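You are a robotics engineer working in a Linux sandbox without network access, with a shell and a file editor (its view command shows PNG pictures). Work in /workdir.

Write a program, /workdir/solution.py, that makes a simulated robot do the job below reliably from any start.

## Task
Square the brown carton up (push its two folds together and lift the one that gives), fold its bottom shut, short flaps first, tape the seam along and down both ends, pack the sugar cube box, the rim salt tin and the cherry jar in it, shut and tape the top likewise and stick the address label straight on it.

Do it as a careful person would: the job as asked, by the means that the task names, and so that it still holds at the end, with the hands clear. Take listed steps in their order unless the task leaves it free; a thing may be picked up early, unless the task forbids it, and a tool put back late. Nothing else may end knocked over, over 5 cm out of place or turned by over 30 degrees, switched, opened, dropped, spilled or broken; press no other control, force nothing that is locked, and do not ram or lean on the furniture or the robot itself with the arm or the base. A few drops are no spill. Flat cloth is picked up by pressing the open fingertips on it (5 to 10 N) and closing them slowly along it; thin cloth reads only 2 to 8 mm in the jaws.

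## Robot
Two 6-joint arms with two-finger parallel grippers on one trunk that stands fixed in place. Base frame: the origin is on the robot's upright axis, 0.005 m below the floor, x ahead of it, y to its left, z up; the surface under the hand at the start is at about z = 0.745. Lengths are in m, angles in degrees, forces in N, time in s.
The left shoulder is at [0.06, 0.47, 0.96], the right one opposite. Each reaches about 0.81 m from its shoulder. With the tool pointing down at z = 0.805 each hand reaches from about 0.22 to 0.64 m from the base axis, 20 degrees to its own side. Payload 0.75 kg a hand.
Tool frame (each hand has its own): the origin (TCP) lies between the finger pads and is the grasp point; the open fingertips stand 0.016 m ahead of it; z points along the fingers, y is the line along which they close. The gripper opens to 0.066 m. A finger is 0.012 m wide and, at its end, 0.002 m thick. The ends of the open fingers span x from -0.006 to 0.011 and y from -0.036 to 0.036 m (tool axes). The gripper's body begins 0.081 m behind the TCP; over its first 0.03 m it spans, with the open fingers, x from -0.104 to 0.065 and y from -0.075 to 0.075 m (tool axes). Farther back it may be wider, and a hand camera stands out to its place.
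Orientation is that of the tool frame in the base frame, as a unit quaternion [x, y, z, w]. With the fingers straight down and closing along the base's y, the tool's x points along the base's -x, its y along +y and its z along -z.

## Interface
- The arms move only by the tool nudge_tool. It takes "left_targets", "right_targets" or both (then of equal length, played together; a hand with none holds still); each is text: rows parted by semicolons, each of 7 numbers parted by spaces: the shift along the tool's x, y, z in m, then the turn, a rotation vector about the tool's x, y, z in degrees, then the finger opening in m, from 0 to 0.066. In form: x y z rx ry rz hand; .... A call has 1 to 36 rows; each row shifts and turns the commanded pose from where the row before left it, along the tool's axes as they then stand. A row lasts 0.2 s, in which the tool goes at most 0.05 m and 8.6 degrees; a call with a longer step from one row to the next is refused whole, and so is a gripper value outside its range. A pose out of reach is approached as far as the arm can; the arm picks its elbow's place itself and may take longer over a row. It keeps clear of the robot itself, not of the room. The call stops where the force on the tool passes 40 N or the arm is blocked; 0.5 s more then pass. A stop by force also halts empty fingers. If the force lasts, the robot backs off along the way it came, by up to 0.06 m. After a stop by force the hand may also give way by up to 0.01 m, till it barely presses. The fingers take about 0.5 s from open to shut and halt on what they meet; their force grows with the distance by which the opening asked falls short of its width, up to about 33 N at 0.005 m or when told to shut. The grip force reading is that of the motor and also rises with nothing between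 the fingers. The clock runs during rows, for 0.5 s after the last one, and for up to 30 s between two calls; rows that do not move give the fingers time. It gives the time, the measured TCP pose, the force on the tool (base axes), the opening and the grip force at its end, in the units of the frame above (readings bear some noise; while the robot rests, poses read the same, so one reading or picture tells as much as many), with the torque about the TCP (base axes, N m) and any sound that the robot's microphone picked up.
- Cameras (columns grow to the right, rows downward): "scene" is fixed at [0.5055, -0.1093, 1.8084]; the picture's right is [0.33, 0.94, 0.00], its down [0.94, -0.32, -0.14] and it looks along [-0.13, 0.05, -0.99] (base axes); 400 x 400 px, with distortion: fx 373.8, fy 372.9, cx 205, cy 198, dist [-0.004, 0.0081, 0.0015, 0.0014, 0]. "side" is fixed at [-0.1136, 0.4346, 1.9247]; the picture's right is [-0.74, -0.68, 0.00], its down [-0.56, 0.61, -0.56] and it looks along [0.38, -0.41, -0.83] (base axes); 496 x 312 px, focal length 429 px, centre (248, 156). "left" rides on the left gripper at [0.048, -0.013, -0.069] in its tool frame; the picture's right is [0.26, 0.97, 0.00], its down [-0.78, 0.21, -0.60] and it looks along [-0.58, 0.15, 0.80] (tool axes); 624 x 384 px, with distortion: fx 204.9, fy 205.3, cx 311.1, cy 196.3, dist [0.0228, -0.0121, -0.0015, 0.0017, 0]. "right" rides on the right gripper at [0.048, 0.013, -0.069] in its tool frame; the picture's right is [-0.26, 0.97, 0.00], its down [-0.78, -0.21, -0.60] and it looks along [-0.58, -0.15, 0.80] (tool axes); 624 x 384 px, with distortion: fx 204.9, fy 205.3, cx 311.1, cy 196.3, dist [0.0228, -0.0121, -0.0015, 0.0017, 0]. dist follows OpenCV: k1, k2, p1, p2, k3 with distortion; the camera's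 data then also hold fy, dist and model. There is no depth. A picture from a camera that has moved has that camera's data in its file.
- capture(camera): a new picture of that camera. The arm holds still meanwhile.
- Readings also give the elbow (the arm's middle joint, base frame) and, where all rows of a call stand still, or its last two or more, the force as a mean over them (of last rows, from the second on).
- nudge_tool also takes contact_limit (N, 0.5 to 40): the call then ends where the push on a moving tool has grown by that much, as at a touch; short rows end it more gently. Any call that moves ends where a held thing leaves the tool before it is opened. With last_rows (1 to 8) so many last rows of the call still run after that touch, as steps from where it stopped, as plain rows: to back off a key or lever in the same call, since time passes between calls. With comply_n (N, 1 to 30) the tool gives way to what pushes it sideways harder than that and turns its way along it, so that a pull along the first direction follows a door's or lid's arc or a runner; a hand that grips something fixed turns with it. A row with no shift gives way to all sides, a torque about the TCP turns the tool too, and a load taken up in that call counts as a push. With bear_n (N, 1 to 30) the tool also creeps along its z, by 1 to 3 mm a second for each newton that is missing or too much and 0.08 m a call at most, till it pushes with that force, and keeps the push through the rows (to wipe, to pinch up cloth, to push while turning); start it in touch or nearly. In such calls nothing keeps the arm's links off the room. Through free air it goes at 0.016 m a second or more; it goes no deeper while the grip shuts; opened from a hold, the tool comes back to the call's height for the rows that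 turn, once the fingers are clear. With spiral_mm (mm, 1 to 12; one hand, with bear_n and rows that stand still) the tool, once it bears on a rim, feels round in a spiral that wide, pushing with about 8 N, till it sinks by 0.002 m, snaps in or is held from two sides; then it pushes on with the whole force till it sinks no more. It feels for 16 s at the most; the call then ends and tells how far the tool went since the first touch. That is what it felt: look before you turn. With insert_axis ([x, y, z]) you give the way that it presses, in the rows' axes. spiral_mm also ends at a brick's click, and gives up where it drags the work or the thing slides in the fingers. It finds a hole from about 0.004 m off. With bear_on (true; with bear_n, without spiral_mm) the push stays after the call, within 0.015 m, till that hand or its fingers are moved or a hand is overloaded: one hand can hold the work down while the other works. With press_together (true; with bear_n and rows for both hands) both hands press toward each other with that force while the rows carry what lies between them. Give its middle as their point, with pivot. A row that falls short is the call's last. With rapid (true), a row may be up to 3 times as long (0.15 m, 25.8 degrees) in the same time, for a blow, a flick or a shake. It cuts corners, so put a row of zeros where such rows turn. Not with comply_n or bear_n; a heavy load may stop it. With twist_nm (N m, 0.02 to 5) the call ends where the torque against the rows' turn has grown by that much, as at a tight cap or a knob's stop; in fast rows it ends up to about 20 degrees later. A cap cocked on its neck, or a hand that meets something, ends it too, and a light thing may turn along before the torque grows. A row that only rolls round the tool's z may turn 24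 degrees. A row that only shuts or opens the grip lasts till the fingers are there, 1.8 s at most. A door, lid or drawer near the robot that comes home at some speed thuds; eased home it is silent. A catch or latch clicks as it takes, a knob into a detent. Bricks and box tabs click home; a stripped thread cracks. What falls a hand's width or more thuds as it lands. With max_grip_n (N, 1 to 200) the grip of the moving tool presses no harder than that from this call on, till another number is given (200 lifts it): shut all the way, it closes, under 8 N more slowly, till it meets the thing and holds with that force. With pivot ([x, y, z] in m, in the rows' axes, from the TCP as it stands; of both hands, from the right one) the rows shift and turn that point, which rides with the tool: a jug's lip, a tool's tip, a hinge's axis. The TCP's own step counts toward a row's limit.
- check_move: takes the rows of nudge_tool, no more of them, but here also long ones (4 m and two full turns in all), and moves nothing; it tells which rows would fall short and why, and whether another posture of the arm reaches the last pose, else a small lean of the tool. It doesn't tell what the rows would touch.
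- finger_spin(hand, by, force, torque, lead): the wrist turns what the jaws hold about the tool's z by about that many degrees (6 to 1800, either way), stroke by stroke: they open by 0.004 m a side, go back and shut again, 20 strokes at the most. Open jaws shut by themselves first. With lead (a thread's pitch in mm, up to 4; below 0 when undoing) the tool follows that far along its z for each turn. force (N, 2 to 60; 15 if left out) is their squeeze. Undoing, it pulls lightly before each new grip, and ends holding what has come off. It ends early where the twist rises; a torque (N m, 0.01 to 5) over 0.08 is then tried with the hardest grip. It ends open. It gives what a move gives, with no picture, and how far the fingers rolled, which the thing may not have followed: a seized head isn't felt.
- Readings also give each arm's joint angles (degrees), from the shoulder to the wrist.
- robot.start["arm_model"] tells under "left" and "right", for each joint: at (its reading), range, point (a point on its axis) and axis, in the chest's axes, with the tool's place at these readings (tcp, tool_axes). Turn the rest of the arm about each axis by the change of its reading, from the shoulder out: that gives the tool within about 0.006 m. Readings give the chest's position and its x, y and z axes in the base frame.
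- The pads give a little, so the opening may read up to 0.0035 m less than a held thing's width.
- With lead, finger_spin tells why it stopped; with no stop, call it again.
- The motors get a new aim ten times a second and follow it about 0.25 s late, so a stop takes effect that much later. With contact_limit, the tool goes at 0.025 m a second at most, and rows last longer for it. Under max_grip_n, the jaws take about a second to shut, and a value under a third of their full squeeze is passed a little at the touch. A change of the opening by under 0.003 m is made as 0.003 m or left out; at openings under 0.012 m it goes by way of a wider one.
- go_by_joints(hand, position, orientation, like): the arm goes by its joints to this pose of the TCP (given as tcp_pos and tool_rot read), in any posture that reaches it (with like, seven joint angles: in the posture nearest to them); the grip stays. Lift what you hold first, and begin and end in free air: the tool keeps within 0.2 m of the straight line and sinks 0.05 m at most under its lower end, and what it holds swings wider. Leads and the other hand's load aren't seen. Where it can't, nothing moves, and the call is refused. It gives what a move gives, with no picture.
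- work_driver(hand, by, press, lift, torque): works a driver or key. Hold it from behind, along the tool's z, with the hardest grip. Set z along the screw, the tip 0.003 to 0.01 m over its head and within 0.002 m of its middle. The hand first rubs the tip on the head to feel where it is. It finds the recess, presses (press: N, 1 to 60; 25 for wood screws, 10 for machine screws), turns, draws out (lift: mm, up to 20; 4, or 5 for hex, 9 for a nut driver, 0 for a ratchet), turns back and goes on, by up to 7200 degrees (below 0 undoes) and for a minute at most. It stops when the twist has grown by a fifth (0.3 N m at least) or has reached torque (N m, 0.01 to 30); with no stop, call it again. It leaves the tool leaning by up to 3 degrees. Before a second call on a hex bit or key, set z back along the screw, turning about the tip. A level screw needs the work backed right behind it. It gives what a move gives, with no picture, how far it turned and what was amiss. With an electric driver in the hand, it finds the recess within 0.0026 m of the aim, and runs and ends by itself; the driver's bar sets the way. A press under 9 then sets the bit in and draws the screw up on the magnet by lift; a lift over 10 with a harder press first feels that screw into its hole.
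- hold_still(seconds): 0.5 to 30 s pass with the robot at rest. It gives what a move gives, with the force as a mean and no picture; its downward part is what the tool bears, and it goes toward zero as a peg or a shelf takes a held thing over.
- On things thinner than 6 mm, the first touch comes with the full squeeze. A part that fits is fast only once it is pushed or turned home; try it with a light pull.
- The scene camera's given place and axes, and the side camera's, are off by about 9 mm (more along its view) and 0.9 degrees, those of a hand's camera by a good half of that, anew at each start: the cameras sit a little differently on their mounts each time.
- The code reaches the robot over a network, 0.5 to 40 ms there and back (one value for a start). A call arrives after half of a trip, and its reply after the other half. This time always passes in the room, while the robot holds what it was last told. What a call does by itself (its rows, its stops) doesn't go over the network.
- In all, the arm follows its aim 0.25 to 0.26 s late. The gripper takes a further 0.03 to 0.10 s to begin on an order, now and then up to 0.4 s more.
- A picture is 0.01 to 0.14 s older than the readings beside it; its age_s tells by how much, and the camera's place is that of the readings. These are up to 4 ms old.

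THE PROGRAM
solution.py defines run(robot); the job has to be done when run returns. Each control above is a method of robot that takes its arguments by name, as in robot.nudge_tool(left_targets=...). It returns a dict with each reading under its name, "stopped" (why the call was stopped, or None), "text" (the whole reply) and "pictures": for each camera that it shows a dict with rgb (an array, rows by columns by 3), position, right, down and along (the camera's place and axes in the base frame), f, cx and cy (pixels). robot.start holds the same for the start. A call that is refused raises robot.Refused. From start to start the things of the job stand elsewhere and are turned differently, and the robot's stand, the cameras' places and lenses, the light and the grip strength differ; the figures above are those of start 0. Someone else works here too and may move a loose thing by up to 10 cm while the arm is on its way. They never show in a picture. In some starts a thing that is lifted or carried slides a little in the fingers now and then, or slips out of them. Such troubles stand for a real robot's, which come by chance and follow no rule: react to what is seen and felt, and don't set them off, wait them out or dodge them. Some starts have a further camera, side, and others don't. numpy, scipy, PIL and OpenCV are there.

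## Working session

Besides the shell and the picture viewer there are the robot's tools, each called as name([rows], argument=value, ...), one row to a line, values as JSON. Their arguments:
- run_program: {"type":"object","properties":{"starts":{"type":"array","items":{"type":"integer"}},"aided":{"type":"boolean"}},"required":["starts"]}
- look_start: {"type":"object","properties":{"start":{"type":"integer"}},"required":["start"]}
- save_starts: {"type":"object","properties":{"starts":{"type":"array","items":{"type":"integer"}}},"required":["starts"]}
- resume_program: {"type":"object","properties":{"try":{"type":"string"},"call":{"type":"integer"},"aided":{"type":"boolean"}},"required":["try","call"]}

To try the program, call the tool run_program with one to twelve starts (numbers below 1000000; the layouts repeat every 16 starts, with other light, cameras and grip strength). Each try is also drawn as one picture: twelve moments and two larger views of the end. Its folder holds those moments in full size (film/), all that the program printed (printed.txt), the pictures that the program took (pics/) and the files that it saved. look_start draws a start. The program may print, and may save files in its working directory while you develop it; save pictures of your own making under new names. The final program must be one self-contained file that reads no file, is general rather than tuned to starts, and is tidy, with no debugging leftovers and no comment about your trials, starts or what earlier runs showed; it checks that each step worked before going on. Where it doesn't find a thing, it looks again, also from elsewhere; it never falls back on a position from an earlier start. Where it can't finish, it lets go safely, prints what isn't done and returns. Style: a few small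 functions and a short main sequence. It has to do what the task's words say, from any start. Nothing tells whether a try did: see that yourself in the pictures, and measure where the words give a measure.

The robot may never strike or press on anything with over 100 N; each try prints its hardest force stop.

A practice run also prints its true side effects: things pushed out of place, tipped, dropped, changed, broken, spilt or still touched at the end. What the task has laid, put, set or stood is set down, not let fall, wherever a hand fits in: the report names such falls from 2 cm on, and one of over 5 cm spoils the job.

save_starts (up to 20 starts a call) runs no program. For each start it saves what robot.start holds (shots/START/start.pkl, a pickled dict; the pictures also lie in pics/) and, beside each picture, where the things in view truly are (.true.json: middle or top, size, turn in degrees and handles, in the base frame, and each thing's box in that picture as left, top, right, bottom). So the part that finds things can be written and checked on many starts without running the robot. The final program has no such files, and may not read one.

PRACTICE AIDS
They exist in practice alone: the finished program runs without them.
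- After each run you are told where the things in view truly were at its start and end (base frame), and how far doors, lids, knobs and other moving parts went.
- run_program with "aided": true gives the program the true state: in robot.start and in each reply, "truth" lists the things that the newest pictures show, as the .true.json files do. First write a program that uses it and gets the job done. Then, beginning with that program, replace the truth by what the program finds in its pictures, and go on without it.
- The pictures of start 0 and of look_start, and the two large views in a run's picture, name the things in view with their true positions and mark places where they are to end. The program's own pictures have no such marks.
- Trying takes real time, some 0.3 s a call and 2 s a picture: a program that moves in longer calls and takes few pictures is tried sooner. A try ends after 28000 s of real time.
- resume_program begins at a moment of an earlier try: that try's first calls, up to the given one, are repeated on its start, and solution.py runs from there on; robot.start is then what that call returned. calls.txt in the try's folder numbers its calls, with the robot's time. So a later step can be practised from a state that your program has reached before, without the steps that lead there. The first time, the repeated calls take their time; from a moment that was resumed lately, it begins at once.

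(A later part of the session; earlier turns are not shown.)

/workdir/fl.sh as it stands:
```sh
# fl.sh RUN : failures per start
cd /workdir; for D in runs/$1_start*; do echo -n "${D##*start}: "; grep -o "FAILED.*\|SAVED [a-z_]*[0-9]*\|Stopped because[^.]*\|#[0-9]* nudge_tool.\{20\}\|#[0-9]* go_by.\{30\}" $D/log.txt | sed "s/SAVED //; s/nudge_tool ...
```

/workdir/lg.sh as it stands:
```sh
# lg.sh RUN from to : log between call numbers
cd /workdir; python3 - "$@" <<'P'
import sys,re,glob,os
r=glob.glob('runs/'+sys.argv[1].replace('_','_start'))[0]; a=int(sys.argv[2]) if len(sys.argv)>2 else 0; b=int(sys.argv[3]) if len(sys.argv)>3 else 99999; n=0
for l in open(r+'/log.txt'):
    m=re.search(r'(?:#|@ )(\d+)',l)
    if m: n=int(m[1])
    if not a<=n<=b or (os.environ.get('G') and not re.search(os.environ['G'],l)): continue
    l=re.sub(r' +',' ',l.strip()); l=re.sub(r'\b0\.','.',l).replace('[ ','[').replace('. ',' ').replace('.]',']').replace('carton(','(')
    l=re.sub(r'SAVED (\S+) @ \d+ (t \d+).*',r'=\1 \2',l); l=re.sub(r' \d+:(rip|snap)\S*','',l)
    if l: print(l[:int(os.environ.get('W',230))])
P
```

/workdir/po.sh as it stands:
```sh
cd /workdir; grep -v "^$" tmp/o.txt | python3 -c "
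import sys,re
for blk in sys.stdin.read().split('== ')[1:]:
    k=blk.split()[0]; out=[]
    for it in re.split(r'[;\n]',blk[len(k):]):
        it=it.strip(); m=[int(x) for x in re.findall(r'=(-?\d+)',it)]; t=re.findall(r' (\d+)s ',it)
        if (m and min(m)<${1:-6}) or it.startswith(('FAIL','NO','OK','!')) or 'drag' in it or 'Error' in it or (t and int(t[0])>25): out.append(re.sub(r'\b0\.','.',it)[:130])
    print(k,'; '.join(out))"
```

run_program(starts=[0,6,7,23,28,41,33,3,20,58,27,29], aided=true)

```text
start 0: the program ran to its end; ended at 1585 s after 855 calls; force stops 0; side effects: none; picture: runs/116_start0/film.png
truly, at the start (base frame, m): brown carton middle [0.407, -0.194, 0.746], turned -92.0 degrees; sugar cube box middle [0.505, -0.037, 0.762], turned -11.0 degrees; brown carton inside top [0.357, -0.192, 0.833], turned -92.0 degrees; rim salt tin middle [0.382, 0.242, 0.762], turned -99.0 degrees; cherry jar middle [0.388, -0.016, 0.775], turned -57.0 degrees; address label middle [0.491, 0.12, 0.82], turned -92.0 degrees; label feeder middle [0.517, 0.12, 0.782], turned -92.0 degrees; brown carton left bottom flap middle [0.314, -0.155, 0.753], turned to 0.0 degrees (shut 90.0, open 0.0); brown carton left wall middle [0.408, -0.159, 0.753], turned to 2.0 degrees (shut 90.0, open 0.0); brown carton front bottom flap middle [0.308, -0.19, 0.746], turned to 0.0 degrees (shut 90.0, open 0.0); brown carton back bottom flap middle [0.301, -0.36, 0.756], turned to 0.0 degrees (shut 90.0, open 0.0); brown carton back wall middle [0.4, -0.364, 0.756], turned to 178.0 degrees (shut 90.0, open 0.0); brown carton left top flap middle [0.503, -0.163, 0.753], turned to 0.0 degrees (shut 90.0, open 0.0); brown carton front top flap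 middle [0.506, -0.199, 0.746], turned to 0.0 degrees (shut 90.0, open 0.0); brown carton back top flap middle [0.498, -0.368, 0.756], turned to 0.0 degrees (shut 90.0, open 0.0)
truly, at the end (base frame, m): brown carton middle [0.464, -0.155, 0.802], turned -55.0 degrees; address label middle [0.419, -0.17, 0.86], turned -144.0 degrees; brown carton right top flap middle [0.438, -0.266, 0.854], turned to 90.0 degrees (shut 90.0, open 0.0); brown carton back top flap middle [0.354, -0.226, 0.858], turned to 90.1 degrees (shut 90.0, open 0.0); red tape gun middle [0.379, -0.588, 0.774], turned 8.0 degrees; brown carton right wall middle [0.462, -0.302, 0.802], turned to 92.0 degrees (shut 90.0, open 0.0); brown carton back wall middle [0.319, -0.251, 0.802], turned to 88.0 degrees (shut 90.0, open 0.0); brown carton front top flap middle [0.429, -0.18, 0.858], turned to 90.2 degrees (shut 90.0, open 0.0)
truly, parts that move: brown carton left bottom flap turns from 90 (shut) to 0 (open) degrees: 0 at the start, 0 to 109.6 on the way, 89.7 at the end; brown carton left wall turns from 90 (shut) to 0 (open) degrees: 2 at the start, 2 to 135 on the way, 92 at the end; brown carton front bottom flap turns from 90 (shut) to 0 (open) degrees: 0 at the start, 0 to 90.3 on the way, 90 at the end; brown carton back bottom flap turns from 90 (shut) to 0 (open) degrees: 0 at the start, -0.4 to 90.3 on the way, 90 at the end; brown carton back wall turns from 90 (shut) to 0 (open) degrees: 178 at the start, 45 to 178 on the way, 88 at the end; brown carton left top flap turns from 90 (shut) to 0 (open) degrees: 0 at the start, 0 to 109.3 on the way, 90 at the end; brown carton front top flap turns from 90 (shut) to 0 (open) degrees: 0 at the start, -0.7 to 90.3 on the way, 90.2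 at the end; brown carton back top flap turns from 90 (shut) to 0 (open) degrees: 0 at the start, -0.3 to 90.3 on the way, 90.1 at the end

start 6: the program ran to its end; ended at 1450 s after 772 calls; force stops 0; side effects: none; picture: runs/116_start6/film.png
truly, at the start (base frame, m): brown carton middle [0.332, -0.089, 0.746], turned -99.0 degrees; sugar cube box middle [0.272, 0.153, 0.761], turned -134.0 degrees; brown carton inside top [0.283, -0.082, 0.833], turned -99.0 degrees; rim salt tin middle [0.368, 0.335, 0.761], turned 2.0 degrees; cherry jar middle [0.362, 0.087, 0.774], turned 25.0 degrees; address label middle [0.496, 0.126, 0.82], turned -114.0 degrees; brown carton left wall middle [0.338, -0.055, 0.753], turned to 2.0 degrees (shut 90.0, open 0.0); brown carton left top flap middle [0.431, -0.069, 0.753], turned to 0.0 degrees (shut 90.0, open 0.0); brown carton front top flap middle [0.43, -0.105, 0.746], turned to 0.0 degrees (shut 90.0, open 0.0); brown carton left bottom flap middle [0.244, -0.04, 0.753], turned to 0.0 degrees (shut 90.0, open 0.0); brown carton front bottom flap middle [0.235, -0.074, 0.746], turned to 0.0 degrees (shut 90.0, open 0.0); label feeder middle [0.519, 0.116, 0.782], turned -114.0 degrees; brown carton back wall middle [0.306, -0.257, 0.756], turned to 178.0 degrees (shut 90.0, open 0.0); brown carton back top flap middle [0.404, -0.272, 0.756], turned to 0.0 degrees (shut 90.0, open 0.0); brown carton back bottom flap middle [0.208, -0.242, 0.756], turned to 0.0 degrees (shut 90.0, open 0.0); leaflet middle [0.622, -0.214, 0.877], turned -96.0 degrees
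truly, at the end (base frame, m): brown carton middle [0.459, -0.16, 0.802], turned -56.0 degrees; address label middle [0.41, -0.174, 0.859], turned -146.0 degrees; brown carton right top flap middle [0.43, -0.27, 0.854], turned to 89.9 degrees (shut 90.0, open 0.0); brown carton back top flap middle [0.347, -0.227, 0.857], turned to 90.1 degrees (shut 90.0, open 0.0); red tape gun middle [0.307, -0.588, 0.773], turned 19.0 degrees; brown carton back wall middle [0.311, -0.252, 0.802], turned to 88.0 degrees (shut 90.0, open 0.0); brown carton right wall middle [0.453, -0.307, 0.802], turned to 92.0 degrees (shut 90.0, open 0.0); brown carton front top flap middle [0.423, -0.184, 0.857], turned to 90.2 degrees (shut 90.0, open 0.0)
truly, parts that move: brown carton left wall turns from 90 (shut) to 0 (open) degrees: 2 at the start, 2 to 135 on the way, 92 at the end; brown carton left top flap turns from 90 (shut) to 0 (open) degrees: 0 at the start, 0 to 108.6 on the way, 89.9 at the end; brown carton front top flap turns from 90 (shut) to 0 (open) degrees: 0 at the start, -0.5 to 90.3 on the way, 90.2 at the end; brown carton left bottom flap turns from 90 (shut) to 0 (open) degrees: 0 at the start, 0 to 107.2 on the way, 89.8 at the end; brown carton front bottom flap turns from 90 (shut) to 0 (open) degrees: 0 at the start, 0 to 90.3 on the way, 90 at the end; brown carton back wall turns from 90 (shut) to 0 (open) degrees: 178 at the start, 45 to 178 on the way, 88 at the end; brown carton back top flap turns from 90 (shut) to 0 (open) degrees: 0 at the start, -0.2 to 90.3 on the way, 90.1 at the end; brown carton back bottom flap turns from 90 (shut) to 0 (open) degrees: 0 at the start, -0.2 to 90.3 on the way, 90 at the end

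start 7: the program ran to its end; ended at 1447 s after 761 calls; force stops 0; side effects: none; picture: runs/116_start7/film.png
truly, at the start (base frame, m): brown carton middle [0.382, -0.078, 0.748], turned -95.0 degrees; sugar cube box middle [0.458, 0.107, 0.763], turned 32.0 degrees; brown carton inside top [0.332, -0.073, 0.835], turned -95.0 degrees; rim salt tin middle [0.45, 0.222, 0.763], turned 19.0 degrees; cherry jar middle [0.562, 0.022, 0.776], turned -137.0 degrees; address label middle [0.658, 0.152, 0.821], turned -132.0 degrees; brown carton back wall middle [0.366, -0.247, 0.758], turned to 178.0 degrees (shut 90.0, open 0.0); brown carton left wall middle [0.385, -0.043, 0.755], turned to 2.0 degrees (shut 90.0, open 0.0); brown carton front top flap middle [0.48, -0.087, 0.748], turned to 0.0 degrees (shut 90.0, open 0.0); brown carton back top flap middle [0.464, -0.257, 0.758], turned to 0.0 degrees (shut 90.0, open 0.0); brown carton left top flap middle [0.479, -0.052, 0.755], turned to 0.0 degrees (shut 90.0, open 0.0); brown carton front bottom flap middle [0.283, -0.069, 0.748], turned to 0.0 degrees (shut 90.0, open 0.0); brown carton back bottom flap middle [0.267, -0.238, 0.758], turned to 0.0 degrees (shut 90.0, open 0.0); brown carton left bottom flap middle [0.29, -0.034, 0.755], turned to 0.0 degrees (shut 90.0, open 0.0); label feeder middle [0.678, 0.135, 0.784], turned -132.0 degrees; leaflet middle [0.763, -0.361, 0.879], turned -106.0 degrees
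truly, at the end (base frame, m): brown carton middle [0.5, -0.116, 0.804], turned -47.0 degrees; address label middle [0.456, -0.137, 0.861], turned -136.0 degrees; brown carton right top flap middle [0.49, -0.231, 0.855], turned to 90.0 degrees (shut 90.0, open 0.0); brown carton back top flap middle [0.401, -0.202, 0.859], turned to 90.1 degrees (shut 90.0, open 0.0); red tape gun middle [0.426, -0.613, 0.775], turned -22.0 degrees; brown carton back wall middle [0.37, -0.232, 0.804], turned to 88.4 degrees (shut 90.0, open 0.0); brown carton right wall middle [0.518, -0.263, 0.804], turned to 91.6 degrees (shut 90.0, open 0.0)
truly, parts that move: brown carton back wall turns from 90 (shut) to 0 (open) degrees: 178 at the start, 45 to 178 on the way, 88.4 at the end; brown carton left wall turns from 90 (shut) to 0 (open) degrees: 2 at the start, 2 to 135 on the way, 91.6 at the end; brown carton front top flap turns from 90 (shut) to 0 (open) degrees: 0 at the start, -0.8 to 90.3 on the way, 90.3 at the end; brown carton back top flap turns from 90 (shut) to 0 (open) degrees: 0 at the start, 0 to 90.3 on the way, 90.1 at the end; brown carton left top flap turns from 90 (shut) to 0 (open) degrees: 0 at the start, 0 to 104.1 on the way, 90 at the end; brown carton front bottom flap turns from 90 (shut) to 0 (open) degrees: 0 at the start, -0.1 to 90.3 on the way, 90 at the end; brown carton back bottom flap turns from 90 (shut) to 0 (open) degrees: 0 at the start, -0.3 to 90.3 on the way, 90 at the end; brown carton left bottom flap turns from 90 (shut) to 0 (open) degrees: 0 at the start, 0 to 106.3 on the way, 89.8 at the end

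start 23: the program ran to its end; ended at 1390 s after 747 calls; force stops 0; side effects: none; picture: runs/116_start23/film.png
truly, at the start (base frame, m): brown carton middle [0.26, -0.151, 0.741], turned -95.0 degrees; sugar cube box middle [0.337, 0.034, 0.756], turned 32.0 degrees; brown carton inside top [0.211, -0.146, 0.828], turned -95.0 degrees; rim salt tin middle [0.329, 0.149, 0.756], turned 19.0 degrees; cherry jar middle [0.441, -0.05, 0.769], turned -137.0 degrees; address label middle [0.537, 0.08, 0.814], turned -132.0 degrees; label feeder middle [0.556, 0.062, 0.777], turned -132.0 degrees; brown carton left top flap middle [0.358, -0.125, 0.748], turned to 0.0 degrees (shut 90.0, open 0.0); brown carton left wall middle [0.264, -0.116, 0.748], turned to 2.0 degrees (shut 90.0, open 0.0); brown carton front top flap middle [0.359, -0.16, 0.741], turned to 0.0 degrees (shut 90.0, open 0.0); brown carton left bottom flap middle [0.169, -0.107, 0.748], turned to 0.0 degrees (shut 90.0, open 0.0); brown carton back top flap middle [0.343, -0.329, 0.751], turned to 0.0 degrees (shut 90.0, open 0.0); brown carton front bottom flap middle [0.162, -0.142, 0.741], turned to 0.0 degrees (shut 90.0, open 0.0); brown carton back wall middle [0.244, -0.32, 0.751], turned to 178.0 degrees (shut 90.0, open 0.0); brown carton back bottom flap middle [0.146, -0.311, 0.751], turned to 0.0 degrees (shut 90.0, open 0.0)
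truly, at the end (base frame, m): brown carton middle [0.469, -0.15, 0.797], turned -54.0 degrees; address label middle [0.425, -0.164, 0.854], turned -145.0 degrees; brown carton right top flap middle [0.444, -0.261, 0.848], turned to 90.0 degrees (shut 90.0, open 0.0); brown carton back top flap middle [0.36, -0.221, 0.852], turned to 90.1 degrees (shut 90.0, open 0.0); brown carton right wall middle [0.468, -0.297, 0.797], turned to 91.9 degrees (shut 90.0, open 0.0); brown carton back wall middle [0.325, -0.246, 0.797], turned to 88.1 degrees (shut 90.0, open 0.0); brown carton front top flap middle [0.434, -0.175, 0.852], turned to 90.3 degrees (shut 90.0, open 0.0)
truly, parts that move: brown carton left top flap turns from 90 (shut) to 0 (open) degrees: 0 at the start, 0 to 105 on the way, 90 at the end; brown carton left wall turns from 90 (shut) to 0 (open) degrees: 2 at the start, 2 to 135 on the way, 91.9 at the end; brown carton front top flap turns from 90 (shut) to 0 (open) degrees: 0 at the start, -0.4 to 90.3 on the way, 90.3 at the end; brown carton left bottom flap turns from 90 (shut) to 0 (open) degrees: 0 at the start, 0 to 105.7 on the way, 89.8 at the end; brown carton back top flap turns from 90 (shut) to 0 (open) degrees: 0 at the start, -0.2 to 90.3 on the way, 90.1 at the end; brown carton front bottom flap turns from 90 (shut) to 0 (open) degrees: 0 at the start, 0 to 90.3 on the way, 90 at the end; brown carton back wall turns from 90 (shut) to 0 (open) degrees: 178 at the start, 45 to 178 on the way, 88.1 at the end; brown carton back bottom flap turns from 90 (shut) to 0 (open) degrees: 0 at the start, 0 to 90.3 on the way, 90 at the end

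start 28: the program ran to its end; ended at 788 s after 501 calls; force stops 25, the hardest at 43 N; side effects: none; picture: runs/116_start28/film.png
truly, at the start (base frame, m): brown carton middle [0.382, -0.264, 0.742], turned -102.0 degrees; sugar cube box middle [0.381, 0.129, 0.757], turned -148.0 degrees; brown carton inside top [0.334, -0.254, 0.828], turned -102.0 degrees; rim salt tin middle [0.513, 0.12, 0.757], turned 7.0 degrees; cherry jar middle [0.453, 0.032, 0.77], turned 77.0 degrees; address label middle [0.54, -0.016, 0.815], turned -102.0 degrees; brown carton left wall middle [0.389, -0.23, 0.749], turned to 2.0 degrees (shut 90.0, open 0.0); brown carton left bottom flap middle [0.296, -0.211, 0.749], turned to 0.0 degrees (shut 90.0, open 0.0); brown carton front bottom flap middle [0.285, -0.244, 0.742], turned to 0.0 degrees (shut 90.0, open 0.0); brown carton back wall middle [0.348, -0.431, 0.752], turned to 178.0 degrees (shut 90.0, open 0.0); brown carton back bottom flap middle [0.251, -0.411, 0.752], turned to 0.0 degrees (shut 90.0, open 0.0); brown carton left top flap middle [0.482, -0.249, 0.749], turned to 0.0 degrees (shut 90.0, open 0.0); brown carton front top flap middle [0.479, -0.284, 0.742], turned to 0.0 degrees (shut 90.0, open 0.0); brown carton back top flap middle [0.445, -0.451, 0.752], turned to 0.0 degrees (shut 90.0, open 0.0); label feeder middle [0.566, -0.021, 0.777], turned -102.0 degrees
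truly, at the end (base frame, m): brown carton middle [0.314, -0.155, 0.881], turned -93.0 degrees; sugar cube box middle [0.381, 0.129, 0.757], turned -148.0 degrees; brown carton inside top [0.4, -0.16, 0.931], turned -93.0 degrees; rim salt tin middle [0.513, 0.12, 0.757], turned 7.0 degrees; cherry jar middle [0.453, 0.032, 0.77], turned 77.0 degrees; address label middle [0.538, -0.003, 0.815], turned -108.0 degrees; brown carton right bottom flap middle [0.393, -0.28, 0.976], turned to 1.5 degrees (shut 90.0, open 0.0); brown carton right wall middle [0.393, -0.281, 0.881], turned to 90.5 degrees (shut 90.0, open 0.0); brown carton back bottom flap middle [0.464, -0.162, 0.974], turned to 32.0 degrees (shut 90.0, open 0.0); brown carton front bottom flap middle [0.314, -0.155, 0.98], turned to 0.1 degrees (shut 90.0, open 0.0); brown carton back wall middle [0.487, -0.163, 0.881], turned to 89.5 degrees (shut 90.0, open 0.0); brown carton right top flap middle [0.393, -0.281, 0.787], turned to 0.1 degrees (shut 90.0, open 0.0); leaflet middle [0.736, -0.424, 0.873], turned -102.0 degrees
truly, parts that move: brown carton left wall turns from 90 (shut) to 0 (open) degrees: 2 at the start, 2 to 135 on the way, 90.5 at the end; brown carton left bottom flap turns from 90 (shut) to 0 (open) degrees: 0 at the start, -3.1 to 8.4 on the way, 1.5 at the end; brown carton front bottom flap turns from 90 (shut) to 0 (open) degrees: 0 at the start, 0 to 0.1 on the way, 0.1 at the end; brown carton back wall turns from 90 (shut) to 0 (open) degrees: 178 at the start, 45 to 178 on the way, 89.5 at the end; brown carton back bottom flap turns from 90 (shut) to 0 (open) degrees: 0 at the start, 0 to 59.5 on the way, 32 at the end; brown carton left top flap turns from 90 (shut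) to 0 (open) degrees: 0 at the start, -0.2 to 9.3 on the way, 5.8 at the end; brown carton front top flap turns from 90 (shut) to 0 (open) degrees: 0 at the start, -0.5 to 1.6 on the way, 1.4 at the end; brown carton back top flap turns from 90 (shut) to 0 (open) degrees: 0 at the start, -2.6 to 2.1 on the way, 1.1 at the end

start 41: the program ran to its end; ended at 1539 s after 805 calls; force stops 0; side effects: none; picture: runs/116_start41/film.png
truly, at the start (base frame, m): brown carton middle [0.292, -0.227, 0.733], turned -92.0 degrees; sugar cube box middle [0.393, -0.022, 0.748], turned -36.0 degrees; brown carton inside top [0.243, -0.226, 0.82], turned -92.0 degrees; rim salt tin middle [0.365, 0.19, 0.748], turned 69.0 degrees; cherry jar middle [0.391, 0.102, 0.761], turned 45.0 degrees; address label middle [0.531, -0.002, 0.806], turned -91.0 degrees; brown carton left top flap middle [0.388, -0.195, 0.74], turned to 0.0 degrees (shut 90.0, open 0.0); brown carton front top flap middle [0.391, -0.23, 0.733], turned to 0.0 degrees (shut 90.0, open 0.0); brown carton left wall middle [0.293, -0.192, 0.74], turned to 2.0 degrees (shut 90.0, open 0.0); brown carton back top flap middle [0.386, -0.4, 0.743], turned to 0.0 degrees (shut 90.0, open 0.0); brown carton back wall middle [0.287, -0.397, 0.743], turned to 178.0 degrees (shut 90.0, open 0.0); brown carton left bottom flap middle [0.198, -0.189, 0.74], turned to 0.0 degrees (shut 90.0, open 0.0); brown carton front bottom flap middle [0.193, -0.224, 0.733], turned to 0.0 degrees (shut 90.0, open 0.0); brown carton back bottom flap middle [0.189, -0.394, 0.743], turned to 0.0 degrees (shut 90.0, open 0.0); label feeder middle [0.557, -0.002, 0.769], turned -91.0 degrees; leaflet middle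 [0.731, -0.31, 0.864], turned -96.0 degrees
truly, at the end (base frame, m): brown carton middle [0.45, -0.173, 0.788], turned -46.0 degrees; address label middle [0.406, -0.196, 0.846], turned -135.0 degrees; brown carton right top flap middle [0.44, -0.287, 0.84], turned to 89.9 degrees (shut 90.0, open 0.0); brown carton back top flap middle [0.352, -0.259, 0.844], turned to 90.1 degrees (shut 90.0, open 0.0); brown carton right wall middle [0.469, -0.32, 0.788], turned to 91.9 degrees (shut 90.0, open 0.0); brown carton front top flap middle [0.419, -0.203, 0.844], turned to 90.1 degrees (shut 90.0, open 0.0); brown carton back wall middle [0.32, -0.289, 0.788], turned to 88.1 degrees (shut 90.0, open 0.0); brown carton left top flap middle [0.33, -0.175, 0.84], turned to 89.9 degrees (shut 90.0, open 0.0)
truly, parts that move: brown carton left top flap turns from 90 (shut) to 0 (open) degrees: 0 at the start, 0 to 98.8 on the way, 89.9 at the end; brown carton front top flap turns from 90 (shut) to 0 (open) degrees: 0 at the start, -0.5 to 90.3 on the way, 90.1 at the end; brown carton left wall turns from 90 (shut) to 0 (open) degrees: 2 at the start, 2 to 135 on the way, 91.9 at the end; brown carton back top flap turns from 90 (shut) to 0 (open) degrees: 0 at the start, 0 to 90.3 on the way, 90.1 at the end; brown carton back wall turns from 90 (shut) to 0 (open) degrees: 178 at the start, 45 to 178 on the way, 88.1 at the end; brown carton left bottom flap turns from 90 (shut) to 0 (open) degrees: 0 at the start, 0 to 112.1 on the way, 89.8 at the end; brown carton front bottom flap turns from 90 (shut) to 0 (open) degrees: 0 at the start, 0 to 90.3 on the way, 90 at the end; brown carton back bottom flap turns from 90 (shut) to 0 (open) degrees: 0 at the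 start, -0.3 to 90.3 on the way, 90 at the end

start 33: the program ran to its end; ended at 1335 s after 715 calls; force stops 0; side effects: none; picture: runs/116_start33/film.png
truly, at the start (base frame, m): brown carton middle [0.392, -0.229, 0.745], turned -87.0 degrees; sugar cube box middle [0.275, 0.011, 0.761], turned -87.0 degrees; brown carton inside top [0.342, -0.231, 0.832], turned -87.0 degrees; rim salt tin middle [0.429, 0.166, 0.761], turned -84.0 degrees; cherry jar middle [0.285, 0.147, 0.774], turned 18.0 degrees; address label middle [0.483, 0.051, 0.819], turned -87.0 degrees; brown carton left wall middle [0.39, -0.194, 0.752], turned to 2.0 degrees (shut 90.0, open 0.0); brown carton left bottom flap middle [0.295, -0.198, 0.752], turned to 0.0 degrees (shut 90.0, open 0.0); brown carton front bottom flap middle [0.293, -0.234, 0.745], turned to 0.0 degrees (shut 90.0, open 0.0); label feeder middle [0.509, 0.052, 0.781], turned -87.0 degrees; brown carton back wall middle [0.4, -0.399, 0.755], turned to 178.0 degrees (shut 90.0, open 0.0); brown carton back bottom flap middle [0.301, -0.403, 0.755], turned to 0.0 degrees (shut 90.0, open 0.0); brown carton left top flap middle [0.485, -0.189, 0.752], turned to 0.0 degrees (shut 90.0, open 0.0); brown carton front top flap middle [0.49, -0.224, 0.745], turned to 0.0 degrees (shut 90.0, open 0.0); brown carton right wall middle [0.401, -0.434, 0.748], turned to 2.0 degrees (shut 90.0, open 0.0); brown carton back top flap middle [0.498, -0.394, 0.755], turned to 0.0 degrees (shut 90.0, open 0.0)
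truly, at the end (base frame, m): brown carton middle [0.493, -0.118, 0.801], turned -46.0 degrees; address label middle [0.452, -0.135, 0.859], turned -135.0 degrees; brown carton back top flap middle [0.396, -0.205, 0.857], turned to 90.1 degrees (shut 90.0, open 0.0); brown carton right top flap middle [0.485, -0.232, 0.853], turned to 89.9 degrees (shut 90.0, open 0.0); brown carton back wall middle [0.365, -0.235, 0.801], turned to 88.3 degrees (shut 90.0, open 0.0)
truly, parts that move: brown carton left wall turns from 90 (shut) to 0 (open) degrees: 2 at the start, 2 to 135 on the way, 91.7 at the end; brown carton left bottom flap turns from 90 (shut) to 0 (open) degrees: 0 at the start, 0 to 104.9 on the way, 89.8 at the end; brown carton front bottom flap turns from 90 (shut) to 0 (open) degrees: 0 at the start, -0.5 to 90.3 on the way, 90 at the end; brown carton back wall turns from 90 (shut) to 0 (open) degrees: 178 at the start, 45 to 178 on the way, 88.3 at the end; brown carton back bottom flap turns from 90 (shut) to 0 (open) degrees: 0 at the start, -0.5 to 90.3 on the way, 90 at the end; brown carton left top flap turns from 90 (shut) to 0 (open) degrees: 0 at the start, 0 to 107.6 on the way, 89.9 at the end; brown carton front top flap turns from 90 (shut) to 0 (open) degrees: 0 at the start, -1 to 90.3 on the way, 90.2 at the end; brown carton right wall turns from 90 (shut) to 0 (open) degrees: 2 at the start, 2 to 135 on the way, 91.7 at the end

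start 3: the program ran to its end; ended at 1386 s after 725 calls; force stops 0; side effects: none; picture: runs/116_start3/film.png
truly, at the start (base frame, m): brown carton middle [0.374, -0.162, 0.748], turned -68.0 degrees; sugar cube box middle [0.329, 0.062, 0.763], turned 62.0 degrees; brown carton inside top [0.328, -0.18, 0.835], turned -68.0 degrees; rim salt tin middle [0.456, 0.11, 0.763], turned 39.0 degrees; cherry jar middle [0.566, 0.241, 0.776], turned 96.0 degrees; address label middle [0.573, 0.068, 0.821], turned -73.0 degrees; brown carton left bottom flap middle [0.273, -0.165, 0.755], turned to 0.0 degrees (shut 90.0, open 0.0); brown carton left wall middle [0.361, -0.129, 0.755], turned to 2.0 degrees (shut 90.0, open 0.0); brown carton front bottom flap middle [0.282, -0.199, 0.748], turned to 0.0 degrees (shut 90.0, open 0.0); brown carton left top flap middle [0.449, -0.094, 0.755], turned to 0.0 degrees (shut 90.0, open 0.0); brown carton front top flap middle [0.466, -0.125, 0.748], turned to 0.0 degrees (shut 90.0, open 0.0); label feeder middle [0.597, 0.076, 0.784], turned -73.0 degrees; brown carton back bottom flap middle [0.345, -0.356, 0.758], turned to 0.0 degrees (shut 90.0, open 0.0); brown carton back wall middle [0.437, -0.32, 0.758], turned to 178.0 degrees (shut 90.0, open 0.0); brown carton back top flap middle [0.529, -0.283, 0.758], turned to 0.0 degrees (shut 90.0, open 0.0)
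truly, at the end (base frame, m): brown carton middle [0.463, -0.121, 0.803], turned -45.0 degrees; address label middle [0.419, -0.144, 0.861], turned -135.0 degrees; brown carton right top flap middle [0.456, -0.235, 0.855], turned to 89.8 degrees (shut 90.0, open 0.0); brown carton back top flap middle [0.366, -0.209, 0.859], turned to 90.1 degrees (shut 90.0, open 0.0); red tape gun middle [0.484, -0.555, 0.775], turned -13.0 degrees; brown carton right wall middle [0.485, -0.267, 0.804], turned to 91.8 degrees (shut 90.0, open 0.0); brown carton back wall middle [0.336, -0.239, 0.804], turned to 88.2 degrees (shut 90.0, open 0.0); brown carton front top flap middle [0.432, -0.151, 0.859], turned to 90.1 degrees (shut 90.0, open 0.0)
truly, parts that move: brown carton left bottom flap turns from 90 (shut) to 0 (open) degrees: 0 at the start, 0 to 106.4 on the way, 89.7 at the end; brown carton left wall turns from 90 (shut) to 0 (open) degrees: 2 at the start, 2 to 135 on the way, 91.8 at the end; brown carton front bottom flap turns from 90 (shut) to 0 (open) degrees: 0 at the start, 0 to 90.3 on the way, 90 at the end; brown carton left top flap turns from 90 (shut) to 0 (open) degrees: 0 at the start, 0 to 103.8 on the way, 89.8 at the end; brown carton front top flap turns from 90 (shut) to 0 (open) degrees: 0 at the start, -0.5 to 90.3 on the way, 90.1 at the end; brown carton back bottom flap turns from 90 (shut) to 0 (open) degrees: 0 at the start, -0.2 to 90.3 on the way, 90 at the end; brown carton back wall turns from 90 (shut) to 0 (open) degrees: 178 at the start, 45 to 178 on the way, 88.2 at the end; brown carton back top flap turns from 90 (shut) to 0 (open) degrees: 0 at the start, -0.3 to 90.3 on the way, 90.1 at the end

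start 20: the program ran to its end; ended at 1424 s after 803 calls; force stops 1, the hardest at 40 N; side effects: none; picture: runs/116_start20/film.png
truly, at the start (base frame, m): brown carton middle [0.401, -0.137, 0.749], turned -88.0 degrees; sugar cube box middle [0.337, 0.19, 0.764], turned 133.0 degrees; brown carton inside top [0.352, -0.138, 0.835], turned -88.0 degrees; rim salt tin middle [0.296, 0.061, 0.764], turned 123.0 degrees; cherry jar middle [0.429, 0.044, 0.777], turned 159.0 degrees; address label middle [0.541, 0.134, 0.822], turned -113.0 degrees; brown carton left bottom flap middle [0.305, -0.105, 0.756], turned to 0.0 degrees (shut 90.0, open 0.0); brown carton front bottom flap middle [0.303, -0.14, 0.749], turned to 0.0 degrees (shut 90.0, open 0.0); brown carton left wall middle [0.4, -0.102, 0.756], turned to 2.0 degrees (shut 90.0, open 0.0); label feeder middle [0.565, 0.124, 0.784], turned -113.0 degrees; brown carton back bottom flap middle [0.308, -0.31, 0.759], turned to 0.0 degrees (shut 90.0, open 0.0); brown carton left top flap middle [0.495, -0.099, 0.756], turned to 0.0 degrees (shut 90.0, open 0.0); brown carton back wall middle [0.406, -0.307, 0.759], turned to 178.0 degrees (shut 90.0, open 0.0); brown carton front top flap middle [0.5, -0.134, 0.749], turned to 0.0 degrees (shut 90.0, open 0.0); brown carton back top flap middle [0.505, -0.304, 0.759], turned to 0.0 degrees (shut 90.0, open 0.0)
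truly, at the end (base frame, m): brown carton middle [0.499, -0.111, 0.804], turned -46.0 degrees; address label middle [0.457, -0.128, 0.862], turned -135.0 degrees; brown carton back top flap middle [0.401, -0.197, 0.86], turned to 90.1 degrees (shut 90.0, open 0.0); brown carton right top flap middle [0.491, -0.225, 0.856], turned to 89.9 degrees (shut 90.0, open 0.0); brown carton back wall middle [0.37, -0.228, 0.804], turned to 88.1 degrees (shut 90.0, open 0.0); red tape gun middle [0.494, -0.573, 0.776], turned 11.0 degrees
truly, parts that move: brown carton left bottom flap turns from 90 (shut) to 0 (open) degrees: 0 at the start, 0 to 108.5 on the way, 89.7 at the end; brown carton front bottom flap turns from 90 (shut) to 0 (open) degrees: 0 at the start, -0.4 to 90.3 on the way, 90 at the end; brown carton left wall turns from 90 (shut) to 0 (open) degrees: 2 at the start, 2 to 135 on the way, 91.9 at the end; brown carton back bottom flap turns from 90 (shut) to 0 (open) degrees: 0 at the start, -0.5 to 90.3 on the way, 90 at the end; brown carton left top flap turns from 90 (shut) to 0 (open) degrees: 0 at the start, 0 to 109.6 on the way, 89.9 at the end; brown carton back wall turns from 90 (shut) to 0 (open) degrees: 178 at the start, 45 to 178 on the way, 88.1 at the end; brown carton front top flap turns from 90 (shut) to 0 (open) degrees: 0 at the start, -1.3 to 90.3 on the way, 90.2 at the end; brown carton back top flap turns from 90 (shut) to 0 (open) degrees: 0 at the start, 0 to 90.3 on the way, 90.1 at the end

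start 58: the program ran to its end; ended at 1343 s after 722 calls; force stops 0; side effects: none; picture: runs/116_start58/film.png
truly, at the start (base frame, m): brown carton middle [0.347, -0.19, 0.744], turned -73.0 degrees; sugar cube box middle [0.305, 0.133, 0.759], turned -98.0 degrees; brown carton inside top [0.299, -0.205, 0.83], turned -73.0 degrees; rim salt tin middle [0.331, 0.02, 0.759], turned -123.0 degrees; cherry jar middle [0.392, 0.211, 0.772], turned -133.0 degrees; address label middle [0.485, 0.03, 0.817], turned -85.0 degrees; label feeder middle [0.511, 0.032, 0.779], turned -85.0 degrees; brown carton left wall middle [0.336, -0.157, 0.751], turned to 2.0 degrees (shut 90.0, open 0.0); brown carton left top flap middle [0.427, -0.129, 0.751], turned to 0.0 degrees (shut 90.0, open 0.0); brown carton front top flap middle [0.441, -0.161, 0.744], turned to 0.0 degrees (shut 90.0, open 0.0); brown carton left bottom flap middle [0.245, -0.185, 0.751], turned to 0.0 degrees (shut 90.0, open 0.0); brown carton front bottom flap middle [0.252, -0.22, 0.744], turned to 0.0 degrees (shut 90.0, open 0.0); brown carton back wall middle [0.397, -0.353, 0.754], turned to 178.0 degrees (shut 90.0, open 0.0); brown carton back top flap middle [0.491, -0.323, 0.754], turned to 0.0 degrees (shut 90.0, open 0.0); brown carton back bottom flap middle [0.303, -0.382, 0.754], turned to 0.0 degrees (shut 90.0, open 0.0); brown carton right wall middle [0.408, -0.386, 0.747], turned to 2.0 degrees (shut 90.0, open 0.0)
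truly, at the end (base frame, m): brown carton middle [0.468, -0.153, 0.799], turned -54.0 degrees; address label middle [0.42, -0.167, 0.857], turned -144.0 degrees; brown carton back top flap middle [0.359, -0.225, 0.855], turned to 90.1 degrees (shut 90.0, open 0.0); brown carton right top flap middle [0.443, -0.264, 0.851], turned to 89.9 degrees (shut 90.0, open 0.0); brown carton back wall middle [0.324, -0.25, 0.799], turned to 88.0 degrees (shut 90.0, open 0.0); brown carton right wall middle [0.467, -0.3, 0.799], turned to 92.0 degrees (shut 90.0, open 0.0)
truly, parts that move: brown carton left wall turns from 90 (shut) to 0 (open) degrees: 2 at the start, 2 to 135 on the way, 92 at the end; brown carton left top flap turns from 90 (shut) to 0 (open) degrees: 0 at the start, 0 to 105.2 on the way, 89.9 at the end; brown carton front top flap turns from 90 (shut) to 0 (open) degrees: 0 at the start, -0.3 to 90.3 on the way, 90.2 at the end; brown carton left bottom flap turns from 90 (shut) to 0 (open) degrees: 0 at the start, 0 to 105 on the way, 89.7 at the end; brown carton front bottom flap turns from 90 (shut) to 0 (open) degrees: 0 at the start, 0 to 90.3 on the way, 90 at the end; brown carton back wall turns from 90 (shut) to 0 (open) degrees: 178 at the start, 45 to 178 on the way, 88 at the end; brown carton back top flap turns from 90 (shut) to 0 (open) degrees: 0 at the start, -0.1 to 90.3 on the way, 90.1 at the end; brown carton back bottom flap turns from 90 (shut) to 0 (open) degrees: 0 at the start, 0 to 90.3 on the way, 90.1 at the end

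start 27: the program ran to its end; ended at 1621 s after 845 calls; force stops 0; side effects: none; picture: runs/116_start27/film.png
truly, at the start (base frame, m): brown carton middle [0.422, -0.202, 0.746], turned -116.0 degrees; sugar cube box middle [0.411, 0.032, 0.761], turned 36.0 degrees; brown carton inside top [0.377, -0.18, 0.833], turned -116.0 degrees; rim salt tin middle [0.476, 0.147, 0.761], turned 161.0 degrees; cherry jar middle [0.373, 0.178, 0.774], turned -94.0 degrees; address label middle [0.576, 0.119, 0.82], turned -118.0 degrees; brown carton left bottom flap middle [0.352, -0.129, 0.753], turned to 0.0 degrees (shut 90.0, open 0.0); brown carton front bottom flap middle [0.333, -0.159, 0.746], turned to 0.0 degrees (shut 90.0, open 0.0); brown carton left wall middle [0.437, -0.17, 0.753], turned to 2.0 degrees (shut 90.0, open 0.0); brown carton back bottom flap middle [0.26, -0.313, 0.756], turned to 0.0 degrees (shut 90.0, open 0.0); label feeder middle [0.599, 0.107, 0.782], turned -118.0 degrees; brown carton back wall middle [0.349, -0.355, 0.756], turned to 178.0 degrees (shut 90.0, open 0.0); brown carton right bottom flap middle [0.248, -0.346, 0.749], turned to -0.0 degrees (shut 90.0, open 0.0); brown carton left top flap middle [0.523, -0.211, 0.753], turned to 0.0 degrees (shut 90.0, open 0.0); brown carton front top flap middle [0.511, -0.244, 0.746], turned to 0.0 degrees (shut 90.0, open 0.0); brown carton back top flap middle [0.438, -0.398, 0.756], turned to 0.0 degrees (shut 90.0, open 0.0)
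truly, at the end (base frame, m): brown carton middle [0.49, -0.12, 0.802], turned -46.0 degrees; address label middle [0.447, -0.139, 0.859], turned -135.0 degrees; brown carton back top flap middle [0.392, -0.206, 0.857], turned to 90.1 degrees (shut 90.0, open 0.0); red tape gun middle [0.316, -0.629, 0.773], turned 0.0 degrees; brown carton right top flap middle [0.481, -0.234, 0.854], turned to 89.9 degrees (shut 90.0, open 0.0); brown carton back wall middle [0.361, -0.236, 0.802], turned to 88.4 degrees (shut 90.0, open 0.0)
truly, parts that move: brown carton left bottom flap turns from 90 (shut) to 0 (open) degrees: 0 at the start, 0 to 107.1 on the way, 89.8 at the end; brown carton front bottom flap turns from 90 (shut) to 0 (open) degrees: 0 at the start, 0 to 90.3 on the way, 90 at the end; brown carton left wall turns from 90 (shut) to 0 (open) degrees: 2 at the start, 2 to 135 on the way, 91.6 at the end; brown carton back bottom flap turns from 90 (shut) to 0 (open) degrees: 0 at the start, -0.1 to 90.3 on the way, 90 at the end; brown carton back wall turns from 90 (shut) to 0 (open) degrees: 178 at the start, 45 to 178 on the way, 88.4 at the end; brown carton right bottom flap turns from 90 (shut) to 0 (open) degrees: -0 at the start, -0 to 106.9 on the way, 89.7 at the end; brown carton left top flap turns from 90 (shut) to 0 (open) degrees: 0 at the start, 0 to 107.6 on the way, 89.9 at the end; brown carton front top flap turns from 90 (shut) to 0 (open) degrees: 0 at the start, -0.5 to 90.3 on the way, 90.2 at the end

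start 29: the program ran to its end; ended at 1402 s after 760 calls; force stops 0; side effects: none; picture: runs/116_start29/film.png
truly, at the start (base frame, m): brown carton middle [0.393, -0.155, 0.744], turned -94.0 degrees; sugar cube box middle [0.305, 0.096, 0.759], turned -94.0 degrees; brown carton inside top [0.344, -0.152, 0.83], turned -94.0 degrees; rim salt tin middle [0.392, 0.019, 0.759], turned 4.0 degrees; cherry jar middle [0.341, 0.19, 0.772], turned -159.0 degrees; address label middle [0.516, 0.112, 0.817], turned -94.0 degrees; brown carton left wall middle [0.395, -0.12, 0.751], turned to 2.0 degrees (shut 90.0, open 0.0); brown carton left bottom flap middle [0.301, -0.114, 0.751], turned to 0.0 degrees (shut 90.0, open 0.0); brown carton front bottom flap middle [0.295, -0.148, 0.744], turned to 0.0 degrees (shut 90.0, open 0.0); brown carton left top flap middle [0.49, -0.126, 0.751], turned to 0.0 degrees (shut 90.0, open 0.0); brown carton front top flap middle [0.492, -0.162, 0.744], turned to 0.0 degrees (shut 90.0, open 0.0); brown carton back wall middle [0.382, -0.325, 0.753], turned to 178.0 degrees (shut 90.0, open 0.0); brown carton back bottom flap middle [0.283, -0.318, 0.753], turned to 0.0 degrees (shut 90.0, open 0.0); brown carton back top flap middle [0.48, -0.331, 0.753], turned to 0.0 degrees (shut 90.0, open 0.0); brown carton right wall middle [0.379, -0.36, 0.747], turned to 2.0 degrees (shut 90.0, open 0.0); brown carton right bottom flap middle [0.285, -0.353, 0.747], turned to -0.0 degrees (shut 90.0, open 0.0)
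truly, at the end (base frame, m): brown carton middle [0.46, -0.151, 0.799], turned -55.0 degrees; address label middle [0.416, -0.165, 0.857], turned -144.0 degrees; brown carton right top flap middle [0.434, -0.263, 0.851], turned to 89.9 degrees (shut 90.0, open 0.0); brown carton back top flap middle [0.351, -0.223, 0.855], turned to 90.1 degrees (shut 90.0, open 0.0); brown carton right wall middle [0.458, -0.299, 0.799], turned to 91.5 degrees (shut 90.0, open 0.0); red tape gun middle [0.383, -0.591, 0.771], turned 5.0 degrees; brown carton back wall middle [0.316, -0.248, 0.799], turned to 88.5 degrees (shut 90.0, open 0.0); brown carton front top flap middle [0.425, -0.176, 0.855], turned to 90.2 degrees (shut 90.0, open 0.0)
truly, parts that move: brown carton left wall turns from 90 (shut) to 0 (open) degrees: 2 at the start, 2 to 135 on the way, 91.5 at the end; brown carton left bottom flap turns from 90 (shut) to 0 (open) degrees: 0 at the start, 0 to 108.7 on the way, 89.8 at the end; brown carton front bottom flap turns from 90 (shut) to 0 (open) degrees: 0 at the start, 0 to 90.3 on the way, 90 at the end; brown carton left top flap turns from 90 (shut) to 0 (open) degrees: 0 at the start, 0 to 110.2 on the way, 89.9 at the end; brown carton front top flap turns from 90 (shut) to 0 (open) degrees: 0 at the start, -0.7 to 90.3 on the way, 90.2 at the end; brown carton back wall turns from 90 (shut) to 0 (open) degrees: 178 at the start, 45 to 178 on the way, 88.5 at the end; brown carton back bottom flap turns from 90 (shut) to 0 (open) degrees: 0 at the start, -0.6 to 90.3 on the way, 90 at the end; brown carton back top flap turns from 90 (shut) to 0 (open) degrees: 0 at the start, 0 to 90.3 on the way, 90.1 at the end
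```

```bash
cd /workdir; W=170 sh fl.sh 116; sh po.sh -1 | cut -c1-260
```

```text
0:  sq183 st215 cr249 pl275 shut309 tape381 up442 pack_one487 pack_one512 pack_one587 cr634 pl665 shut699 tape759 label828 return_gun840 

20:  #112 stopped in row 7 (r sq133 st166 cr200 pl228 shut262 tape321 up383 pack_one428 FAILED the hand does not hold the sugar cube box [pack_one, pack, move_away, remove, h

23:  sq173 st205 cr239 pl266 shut300 tape374 up434 pack_one459 pack_one484 pack_one509 cr526 pl557 shut591 tape651 label720 return_gun732 

27:  sq133 st167 cr201 pl230 shut264 FAILED the tape gun has slipped in the fingers [tape, take_gun, h, check_gun, require] fail287 FAILED the tape gun has slipped in the fin

28:  sq130 st170 #175 stopped in row 10 ( #178 stopped in row 5 (l #181 stopped in row 8 (l #184 stopped in row 8 (l FAILED a move was cut short [cr, crease_short_flaps, move

29:  sq129 st159 cr193 pl219 shut253 tape325 up383 pack_one409 pack_one454 pack_one499 cr516 pl545 shut579 FAILED the tape gun has been moved [tape, take_gun, confirm] fail59

3:  sq92 st123 cr157 pl183 shut217 tape287 up344 pack_one370 pack_one415 pack_one460 cr477 pl505 shut539 tape597 label698 return_gun710 

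33:  sq128 st160 cr194 pl221 shut255 tape314 up374 pack_one421 pack_one466 pack_one492 cr509 pl539 shut573 tape631 label700 return_gun700 

41:  sq134 st184 cr218 pl244 shut278 tape352 up410 pack_one435 pack_one480 pack_one505 cr522 pl584 shut618 tape678 label778 return_gun790 

58:  sq133 st165 cr199 pl226 shut260 tape319 up379 pack_one425 pack_one450 pack_one495 cr512 pl543 shut577 tape636 label707 return_gun707 

6:  sq132 st184 cr218 pl246 shut280 tape352 up417 pack_one463 pack_one508 pack_one534 cr551 pl583 shut617 tape676 label745 return_gun757 

7:  sq94 st126 cr160 pl187 shut221 tape293 up355 pack_one402 pack_one447 pack_one492 cr509 pl540 shut574 tape635 label704 FAILED the tape gun has been moved [return_gun, rem

0 NO move_it_away [(.300 .030 90)] move_good=-6 remove=-1; NO move_it_away [(.300 .030 90)] move_good=-6 remove=-1; NO move_it_away [(.300 .030 90)] move_good=-6 remove=-1; OK 60
1 remove 0s [drag_good box(.223 .058 -87) (.300 .060 -90) 0 270 83]; OK 42
2 OK 18
3 move_it_away 42s [(.330 .090 0)]; move_it_away 44s [(.330 .090 0)]; ?work_on_the_carton 37s no; OK 219
4 NO move_it_away [(.300 .030 90)] move_good=-15 remove=-3 tin/box=0; ?work_on_the_carton 45s [(.380 -.205 -56) 1] base/r15=4; OK 111
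5 OK 69
6 ?stand_it_up 65s no; OK 97
7 NO move_it_away [(.300 .030 90)] table=-21 move_good=-14; NO move_it_away [(.300 .030 90)] table=-21 move_good=-14; NO move_it_away [(.300 .030 90)] table=-21 move_good=-14; OK 43
8 NO move_it_away [(.300 .030 0)] move_good=-17 remove=3; NO move_it_away [(.300 .030 0)] move_good=-17 remove=3; OK 133
9 OK 38
10 ?open_the_carton 44s no; open_the_carton 31s [(.380 -.205 15) .06] base/box=10; NO move_it_away [(.300 .030 90)] move_good=-13 tin/box=0 remove=0; remove 0s [drag_good box(.253 .182 -98) (.300 .090 -90) 0 90 90] base/r15=9; OK 140
11 OK 45
12 OK 45
13 OK 33
14 ?stand_it_up 45s no; remove 0s [drag_good box(.240 .155 -91) (.300 .090 -90) 0 90 90] base/r15=9; OK 75
15 remove 0s [drag_good box(.459 .177 112) (.360 .060 60) 0 270 83]; OK 29
23 NO move_it_away [(.300 .030 0)] remove=-9 move_good=-7; OK 62
25 OK 16
31 ?stand_it_up 39s no; NO move_it_away [(.300 .030 90)] table=-28 move_good=-14 remove=-14; NO move_it_away [(.300 .030 90)] table=-28 move_good=-14 remove=-14; NO move_it_away [(.300 .030 90)] table=-28 move_good=-14; remove 0s [drag_good box(.557 .156 112) 
33 OK 15
41 ?stand_it_up 41s no; OK 63
58 OK 32
```

```bash
cd /workdir && W=220 sh lg.sh 116_28 38 260 | grep -v "^#[0-9]* \(reach\|open_f\|bend_p\)" | cut -c1-220 | head -30
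```

```text
#46 LOC (.380 -.268 -12) moved (.000 -.000 0) skew 0 hits [238] err [1 4 -] yaw .3 th 2 fl 0 ? 0 0 | 0 ? ? 0
?open_flat 0s no; ?open_the_carton 0s [(.360 -.180 5) .09] room 10; plan slide_flat 0s room 15 [(.380 -.268 -12) (.360 -.180 5) .009 28 77 -.035]
touch l 2.9 touch r .4#84 LOC (.364 -.180 4) moved (.004 -.000 -1) skew 0 hits [224] err [1 3 -] yaw .4 th 2 fl 0 ? 0 0 | 0 ? ? 0
?open_flat 0s [(.364 -.180 4) 0 .12] room 12; touch l -.7 touch r .5#106 reach r[- -9 1] err [ 19 -] yaw .4 th 2 fl 0 ? 0 0 | 0 ? 0 0
#130 LOC (.368 -.297 -87) moved (.006 -.003 -0) skew 10 hits [157, 76] err [-3 2 -2] yaw 1.3 roll 90 tilt -.0 th 80 fl 0 0 0 0 | 0 0 0 0
=square_up130 t 199
?stand_it_up 12s [(.368 -.297 -87) (.380 -.155 -74) [.012 .03] .02] room 4;#146 felt roll 90 th 90 l[-121 6 30] f30 r[127 -11 34 127 55 34] f20 lag 6
#148 felt roll 90 th 88 l[-121 7 29] f20 r[127 -11 33 130 55 33] f19 lag 7
#151 carried roll 26 th 84 l[-120 8 10] f17 r[127 -25 24 134 35 -3] f15 lag 11
#170 LOC (.422 -.162 -70) moved (.018 .038 4) skew 10 hits [49, 17, 116, 44] err [-19 -23 23] yaw .8 roll 26 tilt -.0 th 85 fl 0 0 0 0 | 9 0 1 ?
=stand_on_end170 t 270
?crease_short_flaps 0s [(.422 -.162 -70) 30 -90] room 15; plan crease_short_flaps 0s room 15 [(.422 -.162 -70) 30 -90]
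#175 nudge_tool stopped in row 10 (left hand): the force on the tool passed its limit at 40 N (the readings are from after the stop); the commanded pose is now the measured one
#178 nudge_tool stopped in row 5 (left hand): the force on the tool passed its limit at 41 N (the readings are from after the stop); the commanded pose is now the measured one
#181 nudge_tool stopped in row 8 (left hand): the force on the tool passed its limit at 40 N (the readings are from after the stop); the commanded pose is now the measured one
#184 nudge_tool stopped in row 8 (left hand): the force on the tool passed its limit at 40 N (the readings are from after the stop); the commanded pose is now the measured one
FAILED a move was cut short ['crease', 'perform', 'crease_short_flaps', 'move', 'move', 'play', 'play']
#187 err [8 11 31] yaw -.1 roll 21 tilt -5.8 th 91 fl 1 5 0 59 | 7 0 ? 0
=fail187 t 296
#213 LOC (.370 -.198 -69) moved (.016 -.061 1) skew 2 hits [50, 97] err [-11 50 23] yaw 3.8 roll 27 tilt .0 th 86 fl 1 0 0 33 | 7 0 1 ?
?crease_short_flaps 0s [(.370 -.198 -69) 30 -90] room 15; plan crease_short_flaps 0s room 15 [(.370 -.198 -69) 30 -90]
#218 nudge_tool stopped in row 10 (left hand): the force on the tool passed its limit at 40 N (the readings are from after the stop); the commanded pose is now the measured one
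#221 nudge_tool stopped in row 5 (left hand): the force on the tool passed its limit at 40 N (the readings are from after the stop); the commanded pose is now the measured one
#224 nudge_tool stopped in row 8 (left hand): the force on the tool passed its limit at 40 N (the readings are from after the stop); the commanded pose is now the measured one
#227 nudge_tool stopped in row 8 (left hand): the force on the tool passed its limit at 40 N (the readings are from after the stop); the commanded pose is now the measured one
FAILED a move was cut short ['crease', 'perform', 'crease_short_flaps', 'move', 'move', 'play', 'play']
#230 err [4 58 24] yaw 8.3 roll 28 tilt -.5 th 80 fl 6 -4 0 33 | 4 0 1 ?
=fail230 t 357
#247 LOC (.434 -.219 -64) moved (.043 .053 5) skew 11 hits [198] err [-9 -1 -1] yaw 1.1 roll 0 tilt -.0 th 82 fl 1 -2 0 33 | 5 0 0 ?
?crease_short_flaps 0s [(.434 -.219 -64) 30 -90] room 0; plan crease_short_flaps 0s room 0 [(.434 -.219 -64) 30 -90]
```

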